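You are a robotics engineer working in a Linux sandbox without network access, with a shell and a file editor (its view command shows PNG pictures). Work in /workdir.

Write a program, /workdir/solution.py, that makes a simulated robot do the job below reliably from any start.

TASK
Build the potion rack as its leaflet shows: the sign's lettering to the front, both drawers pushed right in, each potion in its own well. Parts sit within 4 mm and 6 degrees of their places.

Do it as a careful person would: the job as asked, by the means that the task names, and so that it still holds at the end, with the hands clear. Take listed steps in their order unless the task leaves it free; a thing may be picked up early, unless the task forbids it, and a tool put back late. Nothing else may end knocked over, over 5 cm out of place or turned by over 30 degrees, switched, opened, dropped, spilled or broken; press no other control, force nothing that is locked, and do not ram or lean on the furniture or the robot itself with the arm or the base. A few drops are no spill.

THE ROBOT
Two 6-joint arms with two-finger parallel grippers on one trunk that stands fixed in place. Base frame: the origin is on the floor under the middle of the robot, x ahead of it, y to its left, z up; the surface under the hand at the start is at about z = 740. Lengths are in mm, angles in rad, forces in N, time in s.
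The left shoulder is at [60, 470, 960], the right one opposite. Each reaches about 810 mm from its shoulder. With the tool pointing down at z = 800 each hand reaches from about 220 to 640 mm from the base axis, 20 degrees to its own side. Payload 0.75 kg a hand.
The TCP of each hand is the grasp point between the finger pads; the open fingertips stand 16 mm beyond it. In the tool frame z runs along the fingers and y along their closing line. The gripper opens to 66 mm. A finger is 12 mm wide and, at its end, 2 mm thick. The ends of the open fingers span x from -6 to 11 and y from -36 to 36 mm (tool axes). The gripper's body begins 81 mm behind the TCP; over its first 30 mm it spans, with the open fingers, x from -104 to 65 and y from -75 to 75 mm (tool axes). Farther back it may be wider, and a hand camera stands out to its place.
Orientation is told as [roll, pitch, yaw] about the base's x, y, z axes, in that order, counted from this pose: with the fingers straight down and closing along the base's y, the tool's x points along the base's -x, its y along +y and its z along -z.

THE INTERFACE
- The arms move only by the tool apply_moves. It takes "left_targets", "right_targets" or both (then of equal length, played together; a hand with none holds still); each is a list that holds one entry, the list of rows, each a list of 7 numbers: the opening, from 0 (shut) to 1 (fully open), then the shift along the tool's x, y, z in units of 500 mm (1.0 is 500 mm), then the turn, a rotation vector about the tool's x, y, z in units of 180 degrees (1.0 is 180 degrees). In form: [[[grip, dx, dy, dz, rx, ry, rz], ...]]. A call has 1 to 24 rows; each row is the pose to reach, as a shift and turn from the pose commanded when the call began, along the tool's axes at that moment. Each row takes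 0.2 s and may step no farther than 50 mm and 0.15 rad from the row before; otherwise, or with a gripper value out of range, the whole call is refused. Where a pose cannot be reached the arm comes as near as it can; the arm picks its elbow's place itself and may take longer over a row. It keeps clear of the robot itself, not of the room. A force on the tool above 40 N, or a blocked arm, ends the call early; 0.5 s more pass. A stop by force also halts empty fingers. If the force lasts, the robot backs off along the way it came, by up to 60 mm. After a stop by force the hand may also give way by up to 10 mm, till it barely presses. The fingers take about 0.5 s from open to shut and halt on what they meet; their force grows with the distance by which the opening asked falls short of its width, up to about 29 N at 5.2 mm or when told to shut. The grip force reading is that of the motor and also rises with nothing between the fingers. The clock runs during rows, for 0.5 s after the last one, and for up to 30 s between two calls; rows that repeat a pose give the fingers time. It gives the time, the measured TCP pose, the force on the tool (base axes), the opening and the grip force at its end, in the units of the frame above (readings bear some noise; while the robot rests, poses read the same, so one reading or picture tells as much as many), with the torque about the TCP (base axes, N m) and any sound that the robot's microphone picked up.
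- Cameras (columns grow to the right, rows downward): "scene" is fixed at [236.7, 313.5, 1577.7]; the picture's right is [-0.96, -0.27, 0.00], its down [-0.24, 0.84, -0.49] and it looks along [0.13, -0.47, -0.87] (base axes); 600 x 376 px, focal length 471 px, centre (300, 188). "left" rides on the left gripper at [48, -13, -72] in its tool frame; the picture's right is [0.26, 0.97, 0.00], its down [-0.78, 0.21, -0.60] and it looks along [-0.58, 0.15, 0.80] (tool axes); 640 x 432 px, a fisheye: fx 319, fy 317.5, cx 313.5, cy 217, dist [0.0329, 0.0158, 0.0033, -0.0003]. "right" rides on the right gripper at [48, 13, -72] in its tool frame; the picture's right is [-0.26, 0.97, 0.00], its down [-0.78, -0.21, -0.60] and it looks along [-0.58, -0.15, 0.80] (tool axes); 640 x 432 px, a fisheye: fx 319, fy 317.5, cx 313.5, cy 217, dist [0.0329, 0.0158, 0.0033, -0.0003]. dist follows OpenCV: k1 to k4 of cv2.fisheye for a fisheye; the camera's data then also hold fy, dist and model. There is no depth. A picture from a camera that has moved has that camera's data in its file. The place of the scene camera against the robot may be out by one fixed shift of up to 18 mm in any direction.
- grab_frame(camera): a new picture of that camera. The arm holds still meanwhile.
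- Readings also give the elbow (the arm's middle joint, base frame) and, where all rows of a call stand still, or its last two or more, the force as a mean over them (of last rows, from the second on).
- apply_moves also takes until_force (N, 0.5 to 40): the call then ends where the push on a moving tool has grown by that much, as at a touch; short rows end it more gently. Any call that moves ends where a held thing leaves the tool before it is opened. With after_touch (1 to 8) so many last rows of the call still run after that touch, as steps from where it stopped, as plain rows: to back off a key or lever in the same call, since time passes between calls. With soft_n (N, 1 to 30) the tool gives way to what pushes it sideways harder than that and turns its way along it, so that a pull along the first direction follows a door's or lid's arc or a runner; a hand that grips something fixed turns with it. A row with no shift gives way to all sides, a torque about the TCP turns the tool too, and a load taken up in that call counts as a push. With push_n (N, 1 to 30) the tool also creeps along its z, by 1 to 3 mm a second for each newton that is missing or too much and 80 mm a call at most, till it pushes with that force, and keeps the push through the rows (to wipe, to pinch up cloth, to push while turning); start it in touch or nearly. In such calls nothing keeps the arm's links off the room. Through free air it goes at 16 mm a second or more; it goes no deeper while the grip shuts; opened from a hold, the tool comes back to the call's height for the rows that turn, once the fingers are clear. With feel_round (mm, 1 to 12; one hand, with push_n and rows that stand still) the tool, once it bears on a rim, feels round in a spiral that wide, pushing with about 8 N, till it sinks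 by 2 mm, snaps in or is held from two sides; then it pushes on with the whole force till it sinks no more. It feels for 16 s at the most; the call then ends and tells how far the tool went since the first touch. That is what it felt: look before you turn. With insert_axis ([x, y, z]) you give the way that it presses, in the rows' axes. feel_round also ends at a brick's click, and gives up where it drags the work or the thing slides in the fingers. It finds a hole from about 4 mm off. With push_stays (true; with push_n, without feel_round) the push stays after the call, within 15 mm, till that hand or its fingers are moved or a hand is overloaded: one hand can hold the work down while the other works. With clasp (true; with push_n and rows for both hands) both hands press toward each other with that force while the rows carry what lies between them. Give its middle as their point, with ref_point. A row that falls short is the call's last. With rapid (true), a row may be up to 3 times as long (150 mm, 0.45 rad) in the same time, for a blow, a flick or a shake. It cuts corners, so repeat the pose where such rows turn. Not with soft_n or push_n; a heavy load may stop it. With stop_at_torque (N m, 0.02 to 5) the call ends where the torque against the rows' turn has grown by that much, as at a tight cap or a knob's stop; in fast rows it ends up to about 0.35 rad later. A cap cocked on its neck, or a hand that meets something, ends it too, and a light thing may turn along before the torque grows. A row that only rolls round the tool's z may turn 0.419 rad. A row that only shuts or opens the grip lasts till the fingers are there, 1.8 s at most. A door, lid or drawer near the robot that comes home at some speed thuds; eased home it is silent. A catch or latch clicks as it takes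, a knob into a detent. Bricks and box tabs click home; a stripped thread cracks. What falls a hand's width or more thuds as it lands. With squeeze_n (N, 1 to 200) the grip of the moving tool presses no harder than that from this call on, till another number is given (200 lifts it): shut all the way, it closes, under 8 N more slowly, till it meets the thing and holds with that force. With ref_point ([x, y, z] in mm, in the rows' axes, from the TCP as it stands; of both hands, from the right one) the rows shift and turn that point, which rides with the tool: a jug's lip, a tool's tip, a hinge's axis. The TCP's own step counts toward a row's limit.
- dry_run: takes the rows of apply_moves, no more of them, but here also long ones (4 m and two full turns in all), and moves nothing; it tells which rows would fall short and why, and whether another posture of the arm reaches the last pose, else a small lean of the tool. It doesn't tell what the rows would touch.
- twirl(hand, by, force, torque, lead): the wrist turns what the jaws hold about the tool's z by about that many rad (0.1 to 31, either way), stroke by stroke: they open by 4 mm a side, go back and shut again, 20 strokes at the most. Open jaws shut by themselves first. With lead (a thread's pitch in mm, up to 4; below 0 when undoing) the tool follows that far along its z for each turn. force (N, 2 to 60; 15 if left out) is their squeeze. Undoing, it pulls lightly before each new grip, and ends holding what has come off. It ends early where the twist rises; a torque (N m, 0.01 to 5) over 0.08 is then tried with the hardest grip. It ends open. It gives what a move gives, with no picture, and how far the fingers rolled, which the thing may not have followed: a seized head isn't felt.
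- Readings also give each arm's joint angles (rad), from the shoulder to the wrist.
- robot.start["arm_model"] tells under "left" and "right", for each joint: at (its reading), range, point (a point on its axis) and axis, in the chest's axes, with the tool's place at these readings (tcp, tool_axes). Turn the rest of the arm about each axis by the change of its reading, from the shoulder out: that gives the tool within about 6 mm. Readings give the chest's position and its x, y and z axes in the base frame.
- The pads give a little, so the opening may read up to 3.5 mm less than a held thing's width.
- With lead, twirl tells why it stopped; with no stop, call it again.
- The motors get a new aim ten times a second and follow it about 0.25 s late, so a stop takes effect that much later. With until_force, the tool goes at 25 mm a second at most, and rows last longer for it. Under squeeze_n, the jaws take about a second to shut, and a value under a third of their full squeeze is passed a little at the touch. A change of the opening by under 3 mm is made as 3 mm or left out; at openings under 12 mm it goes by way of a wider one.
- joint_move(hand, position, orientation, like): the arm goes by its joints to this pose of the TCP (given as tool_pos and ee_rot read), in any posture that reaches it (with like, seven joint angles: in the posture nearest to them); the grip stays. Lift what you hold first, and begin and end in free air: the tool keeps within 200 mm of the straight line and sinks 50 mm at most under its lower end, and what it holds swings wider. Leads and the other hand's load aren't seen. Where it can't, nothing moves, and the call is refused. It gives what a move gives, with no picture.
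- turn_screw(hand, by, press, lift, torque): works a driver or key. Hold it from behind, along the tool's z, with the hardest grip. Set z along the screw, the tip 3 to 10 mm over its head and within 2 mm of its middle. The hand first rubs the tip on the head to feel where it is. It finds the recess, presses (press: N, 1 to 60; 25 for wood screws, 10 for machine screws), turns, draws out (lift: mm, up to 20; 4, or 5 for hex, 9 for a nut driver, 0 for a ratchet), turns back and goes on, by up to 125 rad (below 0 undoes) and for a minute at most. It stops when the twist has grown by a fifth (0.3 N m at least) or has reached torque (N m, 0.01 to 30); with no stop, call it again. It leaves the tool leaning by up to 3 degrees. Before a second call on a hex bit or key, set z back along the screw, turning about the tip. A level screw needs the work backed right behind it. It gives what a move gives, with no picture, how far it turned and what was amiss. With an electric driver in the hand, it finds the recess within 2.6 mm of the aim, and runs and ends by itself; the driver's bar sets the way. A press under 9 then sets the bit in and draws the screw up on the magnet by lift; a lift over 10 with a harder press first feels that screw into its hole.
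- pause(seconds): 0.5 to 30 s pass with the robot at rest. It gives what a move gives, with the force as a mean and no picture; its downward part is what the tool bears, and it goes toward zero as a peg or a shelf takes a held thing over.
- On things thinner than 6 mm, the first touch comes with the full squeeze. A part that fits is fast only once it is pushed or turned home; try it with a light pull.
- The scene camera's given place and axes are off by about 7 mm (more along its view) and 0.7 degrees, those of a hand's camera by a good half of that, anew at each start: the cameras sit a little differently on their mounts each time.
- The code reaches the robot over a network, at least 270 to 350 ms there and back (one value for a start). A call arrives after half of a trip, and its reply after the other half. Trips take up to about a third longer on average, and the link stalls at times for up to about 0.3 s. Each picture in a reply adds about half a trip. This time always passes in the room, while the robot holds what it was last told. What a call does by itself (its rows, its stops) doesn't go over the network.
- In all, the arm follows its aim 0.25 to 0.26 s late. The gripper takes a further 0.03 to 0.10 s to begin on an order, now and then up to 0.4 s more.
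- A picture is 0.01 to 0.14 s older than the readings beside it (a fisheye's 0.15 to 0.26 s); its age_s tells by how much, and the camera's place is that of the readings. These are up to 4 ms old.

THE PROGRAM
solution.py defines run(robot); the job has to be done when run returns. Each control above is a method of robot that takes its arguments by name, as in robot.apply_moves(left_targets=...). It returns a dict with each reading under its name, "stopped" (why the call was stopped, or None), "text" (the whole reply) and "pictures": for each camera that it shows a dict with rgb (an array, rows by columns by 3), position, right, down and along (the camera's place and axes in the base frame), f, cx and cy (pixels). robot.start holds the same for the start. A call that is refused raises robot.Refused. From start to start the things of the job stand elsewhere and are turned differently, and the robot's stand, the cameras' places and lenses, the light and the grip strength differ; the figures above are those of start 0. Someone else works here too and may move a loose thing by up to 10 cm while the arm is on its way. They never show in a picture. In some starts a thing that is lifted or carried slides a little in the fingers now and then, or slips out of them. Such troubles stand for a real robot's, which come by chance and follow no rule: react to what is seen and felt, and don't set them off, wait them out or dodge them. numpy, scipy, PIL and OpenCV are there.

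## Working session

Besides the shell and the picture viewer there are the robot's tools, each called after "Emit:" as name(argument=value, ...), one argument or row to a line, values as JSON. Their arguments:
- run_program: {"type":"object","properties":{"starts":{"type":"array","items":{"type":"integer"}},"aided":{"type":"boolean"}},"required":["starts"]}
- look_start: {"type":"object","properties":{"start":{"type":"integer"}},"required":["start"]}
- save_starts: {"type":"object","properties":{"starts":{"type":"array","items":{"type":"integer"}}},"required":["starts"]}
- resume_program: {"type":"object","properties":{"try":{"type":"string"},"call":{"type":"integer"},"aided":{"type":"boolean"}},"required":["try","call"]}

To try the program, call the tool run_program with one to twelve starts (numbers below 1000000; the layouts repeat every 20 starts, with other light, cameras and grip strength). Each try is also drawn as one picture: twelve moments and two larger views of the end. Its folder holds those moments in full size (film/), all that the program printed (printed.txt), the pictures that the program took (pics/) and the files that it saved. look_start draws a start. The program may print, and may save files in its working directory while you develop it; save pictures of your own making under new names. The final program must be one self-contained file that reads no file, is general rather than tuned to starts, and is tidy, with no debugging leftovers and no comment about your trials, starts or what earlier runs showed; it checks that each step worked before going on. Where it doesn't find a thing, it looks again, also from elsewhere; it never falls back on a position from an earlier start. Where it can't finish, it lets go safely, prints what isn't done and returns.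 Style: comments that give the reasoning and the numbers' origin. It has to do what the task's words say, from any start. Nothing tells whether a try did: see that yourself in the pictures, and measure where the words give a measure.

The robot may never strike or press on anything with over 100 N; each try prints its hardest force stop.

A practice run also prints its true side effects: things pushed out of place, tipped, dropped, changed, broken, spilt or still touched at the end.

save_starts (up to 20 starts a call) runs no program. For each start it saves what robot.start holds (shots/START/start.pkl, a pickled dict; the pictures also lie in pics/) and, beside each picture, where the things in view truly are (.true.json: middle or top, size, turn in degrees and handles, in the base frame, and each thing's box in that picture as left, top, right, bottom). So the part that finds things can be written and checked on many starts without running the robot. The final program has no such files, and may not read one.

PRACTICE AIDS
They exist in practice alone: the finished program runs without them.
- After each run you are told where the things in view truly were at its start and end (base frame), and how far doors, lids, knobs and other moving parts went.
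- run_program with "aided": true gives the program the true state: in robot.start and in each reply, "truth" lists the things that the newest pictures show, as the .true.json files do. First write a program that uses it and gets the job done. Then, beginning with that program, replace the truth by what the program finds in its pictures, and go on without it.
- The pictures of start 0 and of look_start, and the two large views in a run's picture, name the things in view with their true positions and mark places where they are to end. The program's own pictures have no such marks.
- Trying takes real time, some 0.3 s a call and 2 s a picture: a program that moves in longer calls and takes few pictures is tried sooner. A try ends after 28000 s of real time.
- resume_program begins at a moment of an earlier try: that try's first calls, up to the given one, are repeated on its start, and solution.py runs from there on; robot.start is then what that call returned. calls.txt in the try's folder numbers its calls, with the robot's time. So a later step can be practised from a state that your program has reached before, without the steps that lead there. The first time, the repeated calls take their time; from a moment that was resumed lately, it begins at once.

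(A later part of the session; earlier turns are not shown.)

```bash
cd /workdir && grep -v lean runs/025_start24/log.txt | awk '/pick_up side/{n++} n>=2' | grep -v "checkpoint\|sweep\|seek" | cut -c1-200 | sed 's/  */ /g' | head -90
```

```text
[59] pick_up side L 0.2 p[-4 0 40] z[ 6 -0 -8] cam[ 8 -0 6] str567
 look62 l marks=202,0.97 hand[ 0.1 0.3 -0.4 -0. -0.4 0.1] side=87,0.96 at[ 1.5 -66.4 14.3 0.1 8.9 0.2] err[ 0.2 -0.5 -0.7]
 look65 l marks=162,0.92 hand[-0.3 0.1 0.4 -0. 0.1 -0. ] side=79,0.92 at[ 1.3 -66.3 14.5 0.1 9.1 0.2] err[ 0.2 -0.4 -0.5]
 look73 l marks=170,0.92 hand[ 0.3 0.1 0.2 0. -0. -0. ] side=63,0.82 w=6.9 slid[1.1 0.5] at[ 3.2 -63.9 50.9 -0.3 9.1 0.2] err[-0.9 0.6 -0.1]
[73] seat right side L 0.5 p[-4 0 40] z[ 7 -0 -7] cam[ 7 -0 7] str553 pivot[-1. 0. 0.] entry[-3. 1.8 16.7 3. 4.5 0. ]
 look76 l marks=155,0.97 hand[ 0.1 0.1 0.1 0.1 -0.1 -0. ] side=66,0.86 w=6.9 slid[1. 0.4] at[ 1.9 -63.8 40.1 3.3 4.8 0.2] err[-0.2 0.5 -0.3]
 look78 l marks=150,0.90 hand[-0.2 -0. 0. 0. -0.1 -0.1] side=64,0.84 w=6.9 slid[1.1 0.3] at[ 1.3 -63.9 24.9 3.5 5. -0. ] err[ 0.4 -0. -0.6]
 look87 l marks=137,0.89 hand[ 0.2 0.3 0.3 -0.1 -0. 0.1] side=58,0.88 w=6.9 slid[1.4 3.9] at[ 5.3 -65.4 11.8 3.3 0.9 -0.2] err[-0.4 -0.1 -0.3]
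 look90 l marks=124,0.88 hand[-0. -0. -0.4 -0. -0.1 -0. ] side=58,0.78 w=6.9 slid[0.8 3.1] at[ 5.8 -65.9 5.7 0.5 0.5 -0.3] err[ 0.5 0.3 -0.3]
 seating right side -> True [ 0. -0. -0.2 0.5 0.2 -0.4]
 look94 l marks=190,0.98 hand[ 0.5 -0.3 -0.2 0. -0. 0.1] side=86,0.95 at[ 5.9 -66.3 6. 0.1 0.3 -0.3] err[0.4 0.6 0. ]
 sits right side True [-0.1 -0.3 0. 0.1 0.3 -0.3]
 look97 l marks=233,0.99 hand[-0.5 0.4 -0.2 0.1 0.1 0.1]
 refit side 2 views 237,0.95 moved[-0. 0. -0.1 0. 0. 0. ] err[ 0.5 0.6 -0. ] 1s
 sits right side True [-0.1 -0.4 -0. 0.1 0.4 -0.4]
[97] settle_in right side [-0.1 -0.4 -0. 0.1 0.4 -0.4]
[97] pick_up side L 0.3 p[ 2 0 78] z[ 0 3 -10] cam[ -0 -10 -3] str565
 look100 l marks=67,1.00 hand[ 0.6 -0.8 -0.2 -0.3 -0.1 0.2] side=118,0.89 at[ 90.5 256.1 -0.3 -0.2 0.1 89.9] err[-0.5 1.3 -0.3]
 look104 l marks=64,1.00 hand[-0.2 0. 0.2 -0.1 -0. -0. ] side=110,0.91 at[ 90.5 256.2 -0.3 -0. 0. 89.9] err[-0.5 1.3 -0.3]
 look109 l marks=61,1.00 hand[-0.2 -0. -0.1 -0. -0.1 -0. ] side=78,0.77 w=6.9 slid[2.7 0.2] at[ 90.5 255. 32. 0.7 0.6 90. ] err[-0.4 0.9 -0.1]
[109] seat left side L 1.8 p[ 2 0 78] z[ 3 -0 -10] cam[-10 0 -3] str526 pivot[-1. 0. 0.] entry[-3. 1.8 16.7 3. 4.5 0. ]
 look113 l marks=199,0.97 hand[-1.2 -0.6 -0.4 -0.1 0.1 0. ] side=74,0.90 w=6.9 slid[2.7 0.5] at[ 2.8 66.8 39.4 3.4 4.7 -0. ] err[-0.5 0.9 0.9]
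 look115 l marks=190,0.96 hand[ 0.1 -0.4 0.3 -0.1 0.1 -0.1] side=75,0.93 w=6.9 slid[2.7 0.5] at[ 3.3 67. 30. 2.8 4.5 0.2] err[-0.3 0. 0.7]
 look127 l marks=153,0.96 hand[ 0.3 -0. 0.3 0. 0. 0. ] side=58,0.92 w=6.9 slid[2.9 2.7] at[ 2.7 66. 15.2 4.2 7.8 -0.2] err[-0.1 0. 0.2]
 look130 l marks=158,0.87 hand[-0. -0.5 0.4 -0.1 0.1 0. ] side=57,0.60 w=6.9 slid[3.2 6.5] at[ 8.3 66.6 13.3 -0.8 3.1 -0.9] err[-1.2 0.7 -0.9]
 look137 l marks=143,0.98 hand[-0.2 -0.3 0.1 -0. 0.1 -0.1] side=53,0.87 w=6.9 slid[ 5.7 16.1] at[-2.4 66. 15.2 -1. 8.4 -0.1] err[-0.4 0.4 0.3]
[138] !! seating left side -> False [-12.2 -0.3 33.5 -0.9 8.9 -0.3]
 look140 l marks=159,0.97 hand[-0.5 0.4 -0.2 -0. 0. 0.1] side=73,0.90 w=6.9 slid[ 5.7 16.8] at[ 0.1 65.2 40.6 -3. 5.5 0.1] err[-0. 0.5 0.1]
[140] !! the side has slid in the fingers
 look143 l marks=165,0.94 hand[-0.1 -0.2 -0.1 -0. -0. 0. ] side=68,0.88 w=6.9 slid[0.1 0.3] at[-3.1 65.8 78.9 -2.5 5.6 -0.1] err[-0.1 0.3 0.4]
[143] seat left side L 2.0 p[ 3 -0 73] z[ 5 0 -9] cam[-9 0 -5] str483 pivot[-1. 0. 0.] entry[-3. 1.8 16.7 3. 4.5 0. ]
 look146 l marks=163,0.94 hand[-0.1 -0.1 0.3 0. 0. -0. ] side=74,0.87 w=6.9 slid[0.1 0.5] at[ 1.4 67.5 42.1 3.5 4.7 -0.2] err[0.1 0.5 0.7]
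 look148 l marks=167,0.96 hand[ 0.3 0.2 -0.1 0. -0. 0. ] side=74,0.89 w=6.9 slid[0.1 0.4] at[ 2.4 66.9 24.9 2.9 4.9 0.1] err[-0.5 -0.2 0.5]
 look159 l marks=140,0.98 hand[ 0.1 -0.4 -0.2 0. -0. 0. ] side=56,0.89 w=6.9 slid[1.1 3. ] at[ 2.7 66.3 15.2 3.6 7.8 -0.3] err[-0.1 0.2 0.3]
 look162 l marks=144,0.97 hand[ 0.1 -0.3 0.2 0. -0. -0.1] side=58,0.91 w=6.9 slid[1.1 2.8] at[ 6.7 65.8 6.3 0.5 -0.3 -0.2] err[-0.7 0.1 0.3]
 seating left side -> True [ 0.6 -0.3 0.4 0.5 -0.3 -0.2]
 look166 l marks=247,0.96 hand[-0.1 0.4 -0.1 -0.1 0. 0. ] side=103,0.91 at[ 5.9 65.9 6. 0.1 0.6 -0. ] err[ 0.8 0.8 -0. ]
 sits left side True [-0.1 -0.1 -0. 0.1 0.6 -0. ]
 look168 l marks=396,0.97 hand[ 0.1 -0.3 -0.4 0. 0. -0.1]
 refit side 2 views 258,0.94 moved[-0. -0. -0. -0. 0. 0.1] err[ 0.8 0.8 -0.1] 1s
 sits left side True [ 0. -0.1 -0.1 0.1 0.6 -0.1]
[168] settle_in left side [ 0. -0.1 -0.1 0.1 0.6 -0.1]
[168] pick_up divider L 2.4 p[-24 0 34] z[ 5 -0 -9] cam[ 9 -0 5] str447
 look170 l marks=153,0.97 hand[-0.3 0.7 0.4 0.2 -0.3 0.1] divider=37,0.95 at[ 60.8 147.8 -0.4 0.2 0.3 0.2] err[0.9 0.7 0.1]
 look172 l marks=62,1.00 hand[-0. 0. 0. -0. -0. -0.] divider=36,0.94 at[ 60.6 147.8 -0.4 0.3 0.2 0.1] err[0.7 0.6 0.1]
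 look178 l marks=100,1.00 hand[ 0.9 0.6 0.2 0. -0. 0.1] divider=43,0.95 w=6.9 slid[1.6 1.1] at[ 61.9 148.9 33.6 0.4 -0.3 0.3] err[-0.2 -0.2 -1.9]
[178] seat divider L 3.1 p[-24 0 34] z[ 5 -0 -9] cam[ 9 -0 5] str500 pivot[0. 0. 0.] entry[-3. 1.8 15.7 3. 4.5 0. ]
 look181 l marks=255,0.91 hand[ 1.2 0.5 0.1 -0.1 -0.4 0. ] divider=52,0.83 w=6.9 slid[2.8 2.3] at[-15.2 -1. 38.7 3.1 4. 0.3] err[-0.5 -0.3 -1.9]
 look183 l marks=181,0.86 hand[-0.1 0.2 0.2 0. -0. 0. ] divider=52,0.85 w=6.9 slid[3.7 3. ] at[-18.1 1.2 22.6 3.3 4.2 0.2] err[-0.3 -0.2 -3. ]
 look189 l marks=161,0.87 hand[-0.3 -0. 0.2 0. -0. 0.1] divider=36,0.83 w=6.9 slid[3.7 5.9] at[-14.8 5.3 16.5 3.7 1.7 -0.3] err[-0. -0.3 -4.1]
 look192 l marks=164,0.91 hand[-0.1 0.2 -0.2 -0. -0. -0. ] divider=36,0.86 w=6.9 slid[3.8 7.8] at[-11.8 3.9 17. 0.6 -2. -0.3] err[ 2.3 -0.4 -3.5]
 look199 l marks=167,0.89 hand[-0.3 -0. -0.1 0. -0. -0. ] divider=33,0.82 w=6.9 slid[3.7 7.9] at[-10.4 2.3 16.3 -0. -1.1 -0.4] err[ 2.2 -0.6 -4.2]
 look206 l marks=164,0.89 hand[-0. 0. -0.1 -0. -0. -0. ] divider=35,0.83 w=6.9 slid[3.4 9.5] at[-10.2 2.3 16.3 -0. -2.4 -0.5] err[ 1.8 -0.7 -5.2]
 look215 l marks=131,0.92 hand[-0.3 0. -0.2 -0. 0.1 -0. ] divider=25,0.00 w=6.9 slid[ 3.5 10.1] at[-20.4 3.5 -2.1 0.7 -0.2 -0.7] err[ 8.5 -0.8 -29.6] DOUBT:divider
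[215] !! the divider isn't where it was
 look218 l marks=181,0.87 hand[ 0.5 -0.2 -0.2 0. -0. 0. ] divider=51,0.45 w=6.9 slid[ 3.8 11.7] at[-17.2 4. 36.3 -1. -1.3 -2.4] err[ 10.3 -2.5 -29.2]
[218] seat divider L 3.1 p[-27 1 36] z[ 3 0 -9] cam[9 0 3] str524 pivot[0. 0. 0.] entry[-3. 1.8 15.7 3. 4.5 0. ]
 look221 l marks=177,0.88 hand[ 0.1 0.5 -0.2 0. -0.1 0. ] divider=52,0.50 w=6.9 slid[0.6 1.1] at[-16.3 4.3 38.7 3.6 4.1 0.3] err[ 7.5 -0.2 -30. ]
 look223 l marks=157,0.89 hand[-0.2 -0. 0.4 0.1 -0.1 -0. ] divider=51,0.50 w=6.9 slid[1.1 1.9] at[-17. 1.9 24.1 3. 4.2 -0. ] err[ 7.8 -0.4 -29.5]
 look228 l marks=141,0.91 hand[ 0.2 0.3 -0.2 -0. 0.1 0. ] divider=25,0.04 w=6.9 slid[1. 1.8] at[-17.8 6.5 6.9 3.6 5.4 0. ] err[ 6.5 0. -29.8] DOUBT:divider
[228] !! the divider isn't where it was
 look231 l marks=176,0.89 hand[ 0.1 -0.1 -0.5 -0. -0. 0. ] divider=50,0.54 w=6.9 slid[1.8 2. ] at[-18.2 7.5 44.2 3.7 5.7 -0.4] err[ 7.3 -0.1 -30.4]
[231] seat divider L 3.1 p[-27 1 36] z[ 3 0 -9] cam[9 0 3] str524 pivot[0. 0. 0.] entry[-3. 1.8 15.7 3. 4.5 0. ]
 look234 l marks=175,0.89 hand[-0. -0.1 0.5 0. 0. -0. ] divider=50,0.54 w=6.9 slid[2.1 3.3] at[-15.6 1.3 39.4 3. 3.6 -0. ] err[ 7.9 0. -30.2]
 look236 l marks=156,0.87 hand[-0.3 0.1 0.1 -0.1 -0. 0. ] divider=49,0.55 w=6.9 slid[2.7 4.2] at[-17.7 1.2 25.4 2.6 3.6 -0. ] err[ 7.9 0. -30.1]
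 look241 l marks=149,0.88 hand[-0.2 -0. -0.2 -0. -0. 0. ] divider=34,0.32 w=6.9 slid[2.9 4.7] at[-16.2 4. 15.4 3.5 4.3 0.6] err[ 6.6 0.5 -30.3] DOUBT:divider
[241] !! the divider isn't where it was
 look244 l marks=192,0.88 hand[ 0.7 -0.2 -0.4 0. 0.1 -0.1] divider=50,0.56 w=6.9 slid[3. 4.7] at[-17. 4.6 53.1 3.9 5. 0.1] err[ 7.1 0.9 -30.5]
[244] seat divider L 3.1 p[-27 1 36] z[ 3 0 -9] cam[9 0 3] str524 pivot[0. 0. 0.] entry[-3. 1.8 15.7 3. 4.5 0. ]
 look247 l marks=168,0.88 hand[-0.4 0.3 0.1 -0.1 -0.1 -0. ] divider=50,0.56 w=6.9 slid[3.1 5.4] at[-17.7 3.1 37.6 3. 4.3 0.2] err[ 7.1 -0.1 -30. ]
[247] !! the divider has slid in the fingers
 look249 l marks=169,0.88 hand[-0. -0. 0.1 0.1 -0. -0. ] divider=50,0.56 w=6.9 slid[1. 0.9] at[-17.1 2.8 37.1 2. 4.3 0.3] err[ 6.8 1. -31.5]
[249] seat divider L 3.2 p[-28 1 38] z[ 2 0 -10] cam[10 0 2] str538 pivot[0. 0. 0.] entry[-3. 1.8 15.7 3. 4.5 0. ]
 look252 l marks=177,0.89 hand[0.1 0. 0. 0. 0. 0.1] divider=51,0.53 w=6.9 slid[1.3 1. ] at[-16.3 2.7 41.4 3.3 4.6 -0.6] err[ 7.6 1.3 -31.2]
 look254 l marks=153,0.90 hand[-0.1 0.1 0.1 -0. -0. 0. ] divider=51,0.53 w=6.9 slid[1.6 1.1] at[-17. 2.7 25. 3.3 4.5 -0. ] err[ 6.9 1.3 -31.6]
 look261 l marks=141,0.90 hand[-0.1 -0.1 0.1 -0. 0. -0. ] divider=28,0.21 w=6.9 slid[1.4 1.2] at[-16.9 3.5 10.3 3.4 5. 0.1] err[ 7.2 2. -31.3] DOUBT:divider
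[261] !! the divider isn't where it was
 look264 l marks=186,0.86 hand[ 0.3 -0.1 -0.5 -0.1 -0. 0. ] divider=50,0.52 w=6.9 slid[1.9 1.1] at[-17.6 4.7 48.5 3.7 5.1 -0.2] err[ 7.6 2.1 -31.1]
[264] seat divider L 3.2 p[-28 1 38] z[ 2 0 -10] cam[10 0 2] str538 pivot[0. 0. 0.] entry[-3. 1.8 15.7 3. 4.5 0. ]
 look267 l marks=172,0.88 hand[-0.2 -0. 0.1 0.1 -0. -0. ] divider=49,0.55 w=6.9 slid[2.4 1.3] at[-17. 3.5 38.3 3.4 4.9 0.1] err[ 8.1 2. -31.3]
 look269 l marks=144,0.92 hand[-0.5 0.4 0.9 0. -0. -0.1] divider=51,0.53 w=6.9 slid[2.6 1.4] at[-18.1 1.7 26.2 3.1 4.2 0.2] err[ 8.7 1.4 -31.4]
 look275 l marks=138,0.92 hand[ 0.6 -0.2 -0.6 0. 0. 0.1] divider=31,0.29 w=6.9 slid[2.6 1.4] at[-18.3 4.8 14.3 3.3 5.1 0.1] err[ 7.9 2.3 -31.4] DOUBT:divider
[275] !! the divider isn't where it was
 look278 l marks=170,0.88 hand[ 0.1 -0.1 -0.2 -0.1 0. -0. ] divider=49,0.55 w=6.9 slid[3. 1.8] at[-20.6 5.7 52.3 3.7 4.6 -0.2] err[ 8.4 2.1 -31.3]
[278] seat divider L 3.2 p[-28 1 38] z[ 2 0 -10] cam[10 0 2] str538 pivot[0. 0. 0.] entry[-3. 1.8 15.7 3. 4.5 0. ]
 look281 l marks=183,0.87 hand[-0.2 -0.1 0.1 0. 0. -0. ] divider=41,0.42 w=6.9 slid[2.9 1.5] at[-14.3 -0.1 42.9 2.5 5. 0.3] err[ 8.8 1.9 -31.7] DOUBT:divider
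[281] !! the divider isn't where it was
 look283 l marks=180,0.86 hand[ 0. -0.1 0. 0. -0. -0. ] divider=35,0.40 w=6.9 slid[2.4 1.4] at[-14.7 -0.4 43.4 2.7 4.8 0.3] err[ 8.4 1.4 -32.2] DOUBT:divider
[283] find_in_hand divider
 look285 l marks=296,0.72 hand[ 0.3 -0.1 -0.6 -0.1 0. -0. ]
```

```bash
cd /workdir && for r in runs/023_start0 runs/023_start11 runs/024_start26 runs/024_start33 runs/025_start23; do awk '/\] seat (left side|right side|divider)/{f=1;printf "\n%s\n   ", substr($0,1,52) substr($0,index($0,"entry"))} f&&/sweep/{printf " | "} f&&/lean/{match($0,/now\[[^]]*\]/);s=substr($0,RSTART+4,RLENGTH-5);split(s,a," ");printf "(%s,%s,d%s) ",a[1],a[2],$NF} f&&/look/{match($0,/slid\[[^]]*\]/);printf "<%s> ", substr($0,RSTART+5,RLENGTH-6)} /seating .* ->/{if(f)printf "%s",($0~/True/?"OK":"FAIL");f=0}' $r/log.txt | sed 's/  */ /g' | cut -c1-420; done
```

```text
[38] seat right side R 2.1 p[ 2 0 78] z[ 0 -0 -10] centry[-3.5 -1.8 14. -3. 7. 0. ]
 <1.2 0.5> <1.3 0.5> (-3.3,-2.5,d0.9) | (-3.5,-2.7,d1.3) (-4.5,-1.2,d1.8) (-7.3,-0.7,d7.7) | (-4.3,-0.7,d9.3) (-3.3,-1.2,d9.9) (-2.5,-0.5,d10.3) (-0.9,0.6,d10.3) (0.,0.7,d10.5) <1.4 1.5> (0.6,0.3,d15.4) (1.5,-0.1,d15.3) <1.5 1.1> (0.8,-0.1,d14.2) OK
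[101] seat left side R 0.5 p[-22 0 38] z[ 5 -0 -9] entry[ 3.5 -1.8 14. -3. -7. 0. ]
 <2.5 0.4> <2.5 0.4> (3.,1.2,d0.4) | (3.4,0.5,d1.1) (1.7,0.4,d7.0) | (1.9,0.6,d8.9) (1.3,0.5,d10.0) (1.7,0.6,d10.6) <2.4 0.5> (0.4,0.7,d14.7) (0.8,1.,d14.6) <1.8 1.1> (0.5,-0.3,d14.2) OK
[138] seat divider R 1.1 p[-24 0 34] z[ 7 -0 -7] caentry[ 3.5 -1.8 14. -3. -7. 0. ]
 <1.1 2.1> <1.1 2. > (5.1,0.,d1.4) | (4.,-0.4,d3.9) | (4.2,0.1,d4.5) (3.8,0.1,d4.6) (2.4,0.3,d5.1) (2.4,0.3,d5.2) (1.7,0.1,d5.1) <1.1 2. > (0.5,-0.9,d14.6) (1.,-0.2,d14.6) <0.7 1.8> (2.2,0.3,d14.4) OK

[63] seat left side L 0.7 p[-22 0 38] z[ 9 0 -5] caentry[ 3.5 1.8 14. 3. -7. 0. ]
 <0.9 0.9> <0.9 0.8> (3.,1.1,d2.2) | (2.5,1.2,d7.1) | (2.4,1.1,d10.6) <1. 0.7> (2.6,-0.5,d15.3) (2.9,-0.6,d15.3) <0.8 0.5> (2.4,0.2,d14.9) OK
[113] seat right side R 0.5 p[-22 0 38] z[ 5 0 -9] entry[ 3.5 -1.8 14. -3. -7. 0. ]
 <1.2 0.3> <1.2 0.3> (0.5,-1.1,d5.3) | | (0.4,-1.1,d7.2) (0.6,-1.3,d8.0) (0.6,-1.3,d8.4) (-0.5,-1.3,d9.3) <1.3 0.4> (-0.9,-1.4,d12.8) (-0.6,-0.7,d13.5) <1.1 0.7> (-0.5,-0.5,d14.1) OK
[147] seat divider L 0.6 p[-24 0 34] z[ 5 0 -9] camentry[ 3.5 1.8 14. 3. -7. 0. ]
 <1. 1.2> <1.1 1.3> (2.1,0.4,d2.9) | (1.3,0.6,d7.8) | <0.9 0.7> (-0.1,-0.1,d13.9) (0.2,-0.4,d13.9) <0.6 0.4> (0.6,-0.1,d13.7) OK

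[21] seat left side L 0.8 p[-22 0 38] z[ 9 -1 -5] centry[ 3.5 1.8 14. 3. -7. 0. ]
 <1.9 1. > <2. 1.1> (4.8,2.,d0.7) | (4.7,1.5,d1.4) (4.1,0.9,d6.9) | (4.1,0.8,d7.3) (4.,0.6,d7.5) (3.3,0.8,d8.2) (2.5,0.6,d8.5) (2.2,0.7,d8.6) <1.9 0.8> (1.4,0.3,d15.3) (2.4,0.1,d15.1) <1.9 0.7> (2.2,0.1,d14.7) OK
[82] seat right side R 0.5 p[-22 0 38] z[ 5 -0 -9] entry[ 3.5 -1.8 14. -3. -7. 0. ]
 <3.2 0.3> <3.3 0.4> (3.4,-0.1,d3.0) | (2.2,-0.5,d7.3) | (1.9,-0.5,d8.8) (2.,-0.2,d9.1) (1.5,0.,d10.7) <3.3 0.5> (-0.6,-0.7,d13.9) (0.,0.2,d14.5) <3.1 1.3> (1.,0.3,d14.1) OK
[120] seat divider L 0.6 p[-24 0 34] z[ 5 -0 -9] caentry[ 3.5 1.8 14. 3. -7. 0. ]
 <2. 0.8> <2.4 0.8> (3.4,2.8,d3.1) | | (3.4,2.6,d3.0) (3.3,2.6,d3.2) (3.,2.3,d3.5) (2.1,2.8,d3.3) (1.6,3.,d3.3) (0.6,3.4,d3.5) (-1.6,3.5,d4.2) <2.8 3.6> (-2.9,2.1,d4.5) (-1.4,-0.5,d14.6) <2.5 7.1> (0.8,-0.3,d14.6) OK

[19] seat left side L 1.4 p[22 0 76] z[ 3 -0 -10] caentry[-3.5 1.8 14. 3. 7. 0. ]
 <0.6 0.4> <0.6 0.4> (-3.1,2.7,d0.6) | (-2.6,2.9,d0.6) (-2.1,1.8,d0.7) (-4.5,0.4,d6.9) | (-3.7,-0.,d10.3) (-2.5,-0.8,d10.4) (0.7,-1.3,d10.3) <0.3 1.3> (4.9,-1.,d12.7) (4.4,-0.7,d13.2) <0.6 3.3> (0.4,-0.3,d13.8) OK
[54] seat right side L 0.5 p[-22 0 38] z[ 3 -0 -10]entry[ 3.5 1.8 14. 3. -7. 0. ]
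 <0.4 0.3> <0.5 0.4> (3.4,2.9,d0.8) | (3.8,2.5,d0.7) (4.1,2.1,d0.7) (4.9,1.2,d1.0) (0.8,1.,d10.2) | (3.5,1.1,d15.0) <1.9 6.1> (-0.1,0.,d15.3) (-0.1,-0.2,d15.3) <2.8 6.5> (-0.,-0.2,d14.3) OK
[92] seat divider L 0.8 p[-24 0 34] z[ 7 -0 -7] camentry[ 3.5 1.8 14. 3. -7. 0. ]
 <0.5 1.2> <0.5 1.1> (3.2,1.5,d0.1) | (0.8,0.7,d3.7) | (1.1,0.7,d5.5) (1.1,0.6,d5.7) (1.1,0.7,d5.9) (0.4,1.1,d6.0) (-0.6,1.2,d6.4) <0.5 2.4> (-5.4,0.4,d12.2) (-5.3,-0.,d12.2) < 1.2 12.3> (-3.4,0.8,d13.7) (-3.,0.2,d14.3) (-3.1,0.7,d14.1) (-3.8,0.9,d14.6) (-2.8,0.1,d14.4) (-3.3,0.6,d14.6) < 2.9 26.3> (-2.4,0.6,d13.7) (-2.4,-0.1,d13.7) (-2.4,0.4,d13.6) (-3.2,0.6,d13.7) (-1.9,0.5,d14.5) (-2.4,0.6,d14.4) < 7.4 40.4> (-3.2

[19] seat left side L 1.4 p[ 0 0 56] z[10 0 -3] cam[entry[-3. 1.8 16.7 3. 4.5 0. ]
 <0.9 1.2> <1. 1.3> (-5.3,0.8,d5.9) | | (-3.5,0.1,d7.4) (-1.4,0.,d8.5) <1.4 0.6> (1.4,-1.,d12.3) (1.6,-0.9,d14.4) (1.7,-1.1,d14.6) <1.7 1.1> (2.6,-0.3,d15.3) OK
[72] seat right side R 0.4 p[-4 0 40] z[ 5 0 -9] camentry[-3. -1.8 16.7 -3. 4.5 0. ]
 <1. 0.6> <1. 0.5> (-1.6,-1.1,d1.8) | (-3.,-0.6,d4.8) | (-1.5,0.2,d6.1) (0.5,-0.4,d9.0) <1.2 0.7> (1.6,0.1,d17.1) (2.1,0.3,d17.2) <0.9 0.9> (1.,-0.,d16.7) OK
[107] seat divider L 3.0 p[-24 0 34] z[ 5 0 -9] camentry[-3. 1.8 15.7 3. 4.5 0. ]
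 <1.1 0.8> <1.4 0.8> (-2.4,0.1,d2.6) | | (-2.2,-0.,d2.7) (-1.8,-0.1,d2.9) (-1.1,-0.3,d7.0) <1.4 1.2> (0.6,-0.9,d15.8) (1.1,-1.,d15.6) <1.2 0.9> (0.7,-0.5,d15.7) OK
```

```bash
cd /workdir && wc -l src/*.py && ls runs | tail -20
```

```text
   141 src/a_geom.py
   246 src/b_shapes.py
   379 src/c_vision.py
   195 src/d_arm.py
   163 src/e_bench.py
   181 src/f_plan.py
   191 src/g_route.py
   113 src/h_places.py
   146 src/i_act.py
   209 src/j_find.py
   142 src/k_seat.py
   145 src/l_stock.py
   138 src/m_job.py
  2389 total
022_start1
022_start10
022_start13
022_start15
022_start18
022_start19
022_start2
022_start3
022_start4
022_start6
022_start9
023_start0
023_start11
024_start23
024_start24
024_start26
024_start33
025_start23
025_start24
025_start33
```

```bash
cd /workdir && cat src/k_seat.py src/h_places.py
```

```text
from j_find import *

# ----------------------------------------------------------------------------
# Feeling a part into its place
# ----------------------------------------------------------------------------


class Seating:
    """One attempt along one way. command is the displacement that the arm is told, which a touch keeps it from."""

    PUSH = 2.5  # N: enough to stay in touch, too little to twist a part in the fingers
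    DRAG = 4.0  # N: above the friction of that push, well under the 10 N that shift the board

    def __init__(self, bench, arm, place, way):
        self.bench, self.arm, self.part, self.place, self.way = bench, arm, arm.held, place, way
        self.command = way.entry.copy()

    def tool(self, displacement):
        return self.place.pose @ self.way.displaced(displacement) @ inv(self.part.local)

    @property
    def displacement(self):
        return self.way.displacement(inv(self.place.pose) @ self.part.pose)

    def depth(self, displacement):
        return (displacement - self.way.entry)[:3] @ self.way.inward

    def lean(self, command, push=PUSH, rows=2):
        commands = np.linspace(self.command, command, rows + 1)[1:]
        self.arm.play([self.arm.error.joints_for(self.tool(step)) for step in commands], force=push * self.way.inward)
        self.command = command

    def land(self):
        for mm in 20, 6:
            self.arm.move(self.tool(self.way.before(mm)), 10)
            sight(self.bench, self.arm, self.part)
            if has_slid(self.arm):
                raise Mishap(f"the {self.part.name} has slid in the fingers")
        self.arm.settle(self.tool(self.way.before(5)), 0.9, 0.4, 3)
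        self.arm.play(self.arm.line(self.tool(self.way.entry), 2))
        self.lean(self.way.entry)

    def sweep(self, direction, goal, deep_enough):
        """Drags the part until it is there, has dropped in or is blocked, and then eases off to a light lean."""
        inward, most = self.way.inward, 2 + self.DRAG * self.arm.give(direction)
        while True:
            now = self.displacement
            lead = (self.command - now)[:3] @ direction
            step = inward * max(self.depth(now) - self.depth(self.command), 0)
            if self.depth(now) > deep_enough or now[:3] @ direction > goal or lead > most:
                self.command = self.command + np.concatenate([step - direction * max(lead - most / 3, 0), np.zeros(3)])
                return
            self.lean(self.command + np.concatenate([step + direction * np.clip(most / 4, 1, 2), np.zeros(3)]))

    def sink(self, push, rocking=np.zeros(6)):
        """Follows the part in. The command is never more than 4 mm ahead, or the part would turn in the fingers."""
        way = self.way
        while True:
            before = self.depth(self.displacement)
            rest = max(self.depth(way.end) - before - 4, 0)
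            self.lean(way.end + rocking - np.concatenate([way.inward * rest, np.zeros(3)]), push)
            if rest == 0 or self.depth(self.displacement) < before + 1:
                return

    def press_home(self):
        """Straightens the part while it still leans on the walls, then pushes, and rocks it if it binds."""
        way = self.way
        self.lean(np.concatenate([self.command[:3], way.end[3:]]), rows=5)
        self.sink(self.PUSH)
        for push in 3, 5, 8, None:
            sight(self.bench, self.arm, self.part)
            left = way.end - self.displacement
            if left[:3] @ way.inward < 1.5 and np.abs(left[3:5]).max() < 4:
                return True
            if not push or apart(self.arm.grasp.tool, inv(self.part.local))[1] > 10:
                return False
            for across in np.delete(np.eye(3), np.abs(way.inward).argmax(), axis=0):
                for sign in 1, -1, 0:
                    self.sink(push, sign * np.concatenate([2 * across, 1.5 * across]))

    def back_out(self):
        now, self.arm.trim[:] = self.displacement, 0
        self.arm.move(self.tool(now - np.concatenate([self.way.inward * (self.depth(now) + 18), np.zeros(3)])), 6)

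    def run(self):
        self.land()
        for sweep in self.way.sweeps:
            self.sweep(*sweep)
        sight(self.bench, self.arm, self.part)
        if self.depth(self.displacement) > 2 and self.press_home():
            self.lean(self.displacement, 1)
            return True
        self.back_out()
        return False


def seat(bench, part, hold, place):
    """Fits the held part in and lets go. The retries take turns among the ways that need the same posture."""
    arm = hold.arm
    part.relabel(inv(hold.twin))
    arm.grasp = Grasp(hold.twin @ hold.grasp.tool, hold.grasp.width, hold.grasp.flaw, hold.grasp.seating_flaw)
    ways = [hold.way] + [way for way in place.ways if way is not hold.way and np.linalg.norm((way.entry - hold.way.entry)[3:]) < 7]
    travel(bench, arm, Seating(bench, arm, place, hold.way).tool(hold.way.before(20)))
    for way in itertools.islice(itertools.cycle(ways), 4):
        if Seating(bench, arm, place, way).run():
            let_go(arm)
            # Its place guides it sideways. How deep it has gone and how it leans is for the picture to tell.
            guide = np.where(np.abs(way.inward), 2, place.play[:3] / 2 + 0.2)
            part.put(place.pose @ shift(*way.end[:3]), None, spread(guide, (1.5, 1.5, 0.5 if way.inward[2] else 1.5)))
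            sight(bench, arm, part)
            return
    part.failures[arm, hold.grasp] += 1
    raise Mishap(f"the {place.title} didn't go in")


def push_drawer(bench, drawer, place):
    """Pushes a drawer that stands in its bay right in, with the shut fingertips on its knob."""
    knob, options, obstacles = apply(place.pose, (-42.5, 0, 18)), [], bench.obstacles(drawer)
    way_left = max((inv(drawer.pose) @ place.pose)[0, 3], 0)
    for arm, tilt, yaw, flip in itertools.product(bench.arms, (20, 32, 45), (-40, -20, 0, 20, 40), (0, 180)):
        tool = shift(*knob) @ turn(EZ, yaw) @ turn(EY, -tilt) @ pose(axes=FINGERS_DOWN) @ turn(EZ, flip)
        corner = np.array([4.4 + 5 * np.sign(tool[0, 0]), 0, 16])  # the one of the fingertips' corners that leads
        tools = np.array([shift(-back) @ tool @ shift(*-corner) for back in (-2, way_left / 2, way_left + 12)])
        flaw = posture_flaw(arm, tools).max() + abs(yaw) / 50 + apart(arm.hand.pose, tool)[0] / 200
        if flaw < np.inf:
            options.append((flaw + crowding(arm, 0, tools, obstacles) + crowding(arm, PEEP, tools[2:], obstacles), arm, tools))
    flaw, arm, tools = min(options, key=lambda option: option[0], default=(np.inf, None, None))
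    if flaw == np.inf:
        raise Mishap(f"no hand can reach the {place.title}'s knob")
    park(bench, bench.other(arm))
    arm.opening = PEEP
    travel(bench, arm, tools[2])
    sight(bench, arm, drawer)
    arm.grip(0)
    arm.settle(drawer.pose @ shift(-7) @ inv(place.pose) @ tools[0])
    postures = arm.line(tools[0], 3)
    arm.play(postures)
    arm.play(postures[-1:] * 2, force=3 * place.pose[:3, 0])
    drawer.lay(place.pose, 3, 1)
    arm.move(shift(-30) @ tools[0], 10)
    arm.grip(PEEP)
    sight(bench, arm, drawer)
from g_route import *

# ----------------------------------------------------------------------------
# The places in the rack and the ways into them
# ----------------------------------------------------------------------------


class Way:
    """How a part is felt into an opening with 0.4 mm of play a side, by a hand that is steady to 1 mm.

    The part comes in tilted and a little aside, so that one corner is sure to dip into the opening. Dragged
    under a light push, that corner meets the opening's wall just as the rest of the part is free to drop in.
    A displacement is the pivot's shift from its place (mm) and the part's turn (degrees, a rotation vector).
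    entry is the displacement at the first touch, and end the one at which the fingers let go. Each sweep
    is a direction, the shift to be reached along it, and the depth that ends it sooner.
    """

    def __init__(self, pivot, entry, sweeps, end=(0, 0, 0, 0, 0, 0), inward=-EZ):
        self.pivot, self.entry, self.end = (np.array(vector, float) for vector in (pivot, entry, end))
        self.sweeps, self.inward = sweeps, inward
        self.steps = [self.displaced(displacement) for displacement in (self.before(20), self.entry, self.end)]

    def before(self, mm):
        return self.entry - np.concatenate([self.inward * mm, np.zeros(3)])

    def displaced(self, displacement):
        return pose(self.pivot + displacement[:3], rot(displacement[3:] * DEG)) @ shift(*-self.pivot)

    def displacement(self, displaced):
        return np.concatenate([apply(displaced, self.pivot) - self.pivot, rotvec(displaced[:3, :3]) / DEG])

    def flaw(self, arm, pinch):
        """Pressing on a corner twists the part in the fingers the more, the farther off to the side they hold it.
        A drag toward the arm's shoulder turns that joint's friction round, and the light push gets heavy."""
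        outward = unit(EX + arm.kinematics.hand_sign * EY)
        heavy = np.mean([1 - direction @ outward for direction, *_ in self.sweeps])
        return (np.linalg.norm(np.cross(pinch - self.pivot, self.inward)) / 60) ** 2 + heavy


def plate_ways(front, back):
    """One end of the tab dips into the slot, is drawn across it, and then along it to the slot's end.

    At about twice this tilt, the tab would wedge between the slot's ends.
    """
    dip = (back - front) * np.sin(4.5 * DEG)
    return [Way(((front + back) / 2, 0, 0), (-3 * end, -1.8 * side, 14 + dip / 2, -3 * side, 4.5 * end, 0),
                [(side * EY, 3, 2.5), (end * EX, 0, dip + 3)]) for end in (-1, 1) for side in (-1, 1)]


def tread_ways(height):
    """The front edge is low. The sides lean by 3.3 degrees in their slots before the holes slide on the pegs."""
    return [Way((0, 0, 0), (-2, -1.3 * side, 12.6, 0, -7, 0), [(side * EY, 1.5 + height / 17, 4), (EX, 1.5, 4)],
                (0, 0, 1.2, 0, -2.5, 0)) for side in (-1, 1)]


def sign_ways():
    """First its notches drop over the forks' back prongs. Then it is drawn forward, into the forks:
    under a drag the other way the rack would tip."""
    return [Way((-3, 0, 0), (3.5, -2.5 * side, 19.5, 0, -10, 0), [(side * EY, 2.5 + 164 / 17, 4), (-EX, 2.5, 11)]) for side in (-1, 1)]


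def drawer_ways():
    """One back corner leads. 40 mm short of home the drawer stands firmly, and the fingers are still outside."""
    return [Way((42.5, 28.5 * side, 0), (-68, -2.2 * side, 2.5, 0, 0, -6 * side), [(side * EY, 2.5, 5)], (-42, 0, 1, 0, 0, 0), EX)
            for side in (-1, 1)]


def potion_ways():
    return [Way(11 * toward, (*(-2.2 * toward[:2]), 7, *(7 * np.cross(EZ, toward))), [(toward, 2.5, 4)])
            for toward in (unit(EX + EY), unit(EX - EY))]


# How far each kind of part can be from its place while it sits in it: mm along and degrees about x, y and z.
PLAYS = {"side": (0.4, 0.4, 0.1, 3.5, 0.3, 0.7), "divider": (0.4, 0.4, 0.1, 3.5, 0.3, 1), "tread": (0.8, 5, 0.5, 0.4, 1, 0.7),
         "sign": (1.2, 8, 0.5, 0.4, 4, 0.8), "drawer": (0.8, 1, 0.2, 0.3, 0.3, 1.5), "potion": (1.5, 3, 0.5, 2, 2, 0.1)}


class Place:
    """Where a part belongs, in the plinth's frame, and the places of the parts that it sits on."""

    def __init__(self, plinth, title, at, ways, supports=()):
        self.plinth, self.title, self.local, self.ways, self.supports = plinth, title, shift(*at), ways, supports
        self.name = title if "potion" in title else title.split()[-1]
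        self.play, self.part = np.multiply(PLAYS[title.split()[-1]], (1, 1, 1, DEG, DEG, DEG)), None

    @property
    def pose(self):
        """The place follows the parts under it within their play."""
        plinth, strays = self.plinth.pose, []
        for support in self.supports:
            if support.part:
                shape = support.part.shape
                nearest = np.clip((inv(support.local) @ self.local)[:3, 3], shape.low, shape.high)
                strays.append(apply(inv(plinth) @ support.part.pose, nearest) - apply(support.local, nearest))
        return plinth @ shift(*np.mean(strays or [np.zeros(3)], axis=0)) @ self.local


def leaflet_steps(plinth):
    """The leaflet's steps 2 to 9 (the plinth of step 1 lies ready); left and right are as seen from the front."""
    def both(titles, x, y, z, ways, supports=()):
        return [Place(plinth, title, (x, y * side, z), ways, supports) for title, side in zip(titles, (1, -1))]

    sides = both(("left side", "right side"), 6, SIDE_Y, 6, plate_ways(-36, 34))
    lower = Place(plinth, "lower tread", (-29, 0, 56), tread_ways(48), sides)
    upper = Place(plinth, "upper tread", (15, 0, 98), tread_ways(90), sides)
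    return [sides,
            [Place(plinth, "divider", (-13, 0, 6), plate_ways(-22, 22))],
            [lower],
            [upper],
            [Place(plinth, "sign", (50, 0, 150), sign_ways(), sides)],
            both(("left drawer", "right drawer"), -19.5, 33, PLINTH_TOP, drawer_ways()),
            both(("blue potion", "green potion"), 15, WELL_Y, 98 + WELL_FLOOR, potion_ways(), [upper]),
            both(("red potion", "yellow potion"), -29, WELL_Y, 56 + WELL_FLOOR, potion_ways(), [lower])]
```

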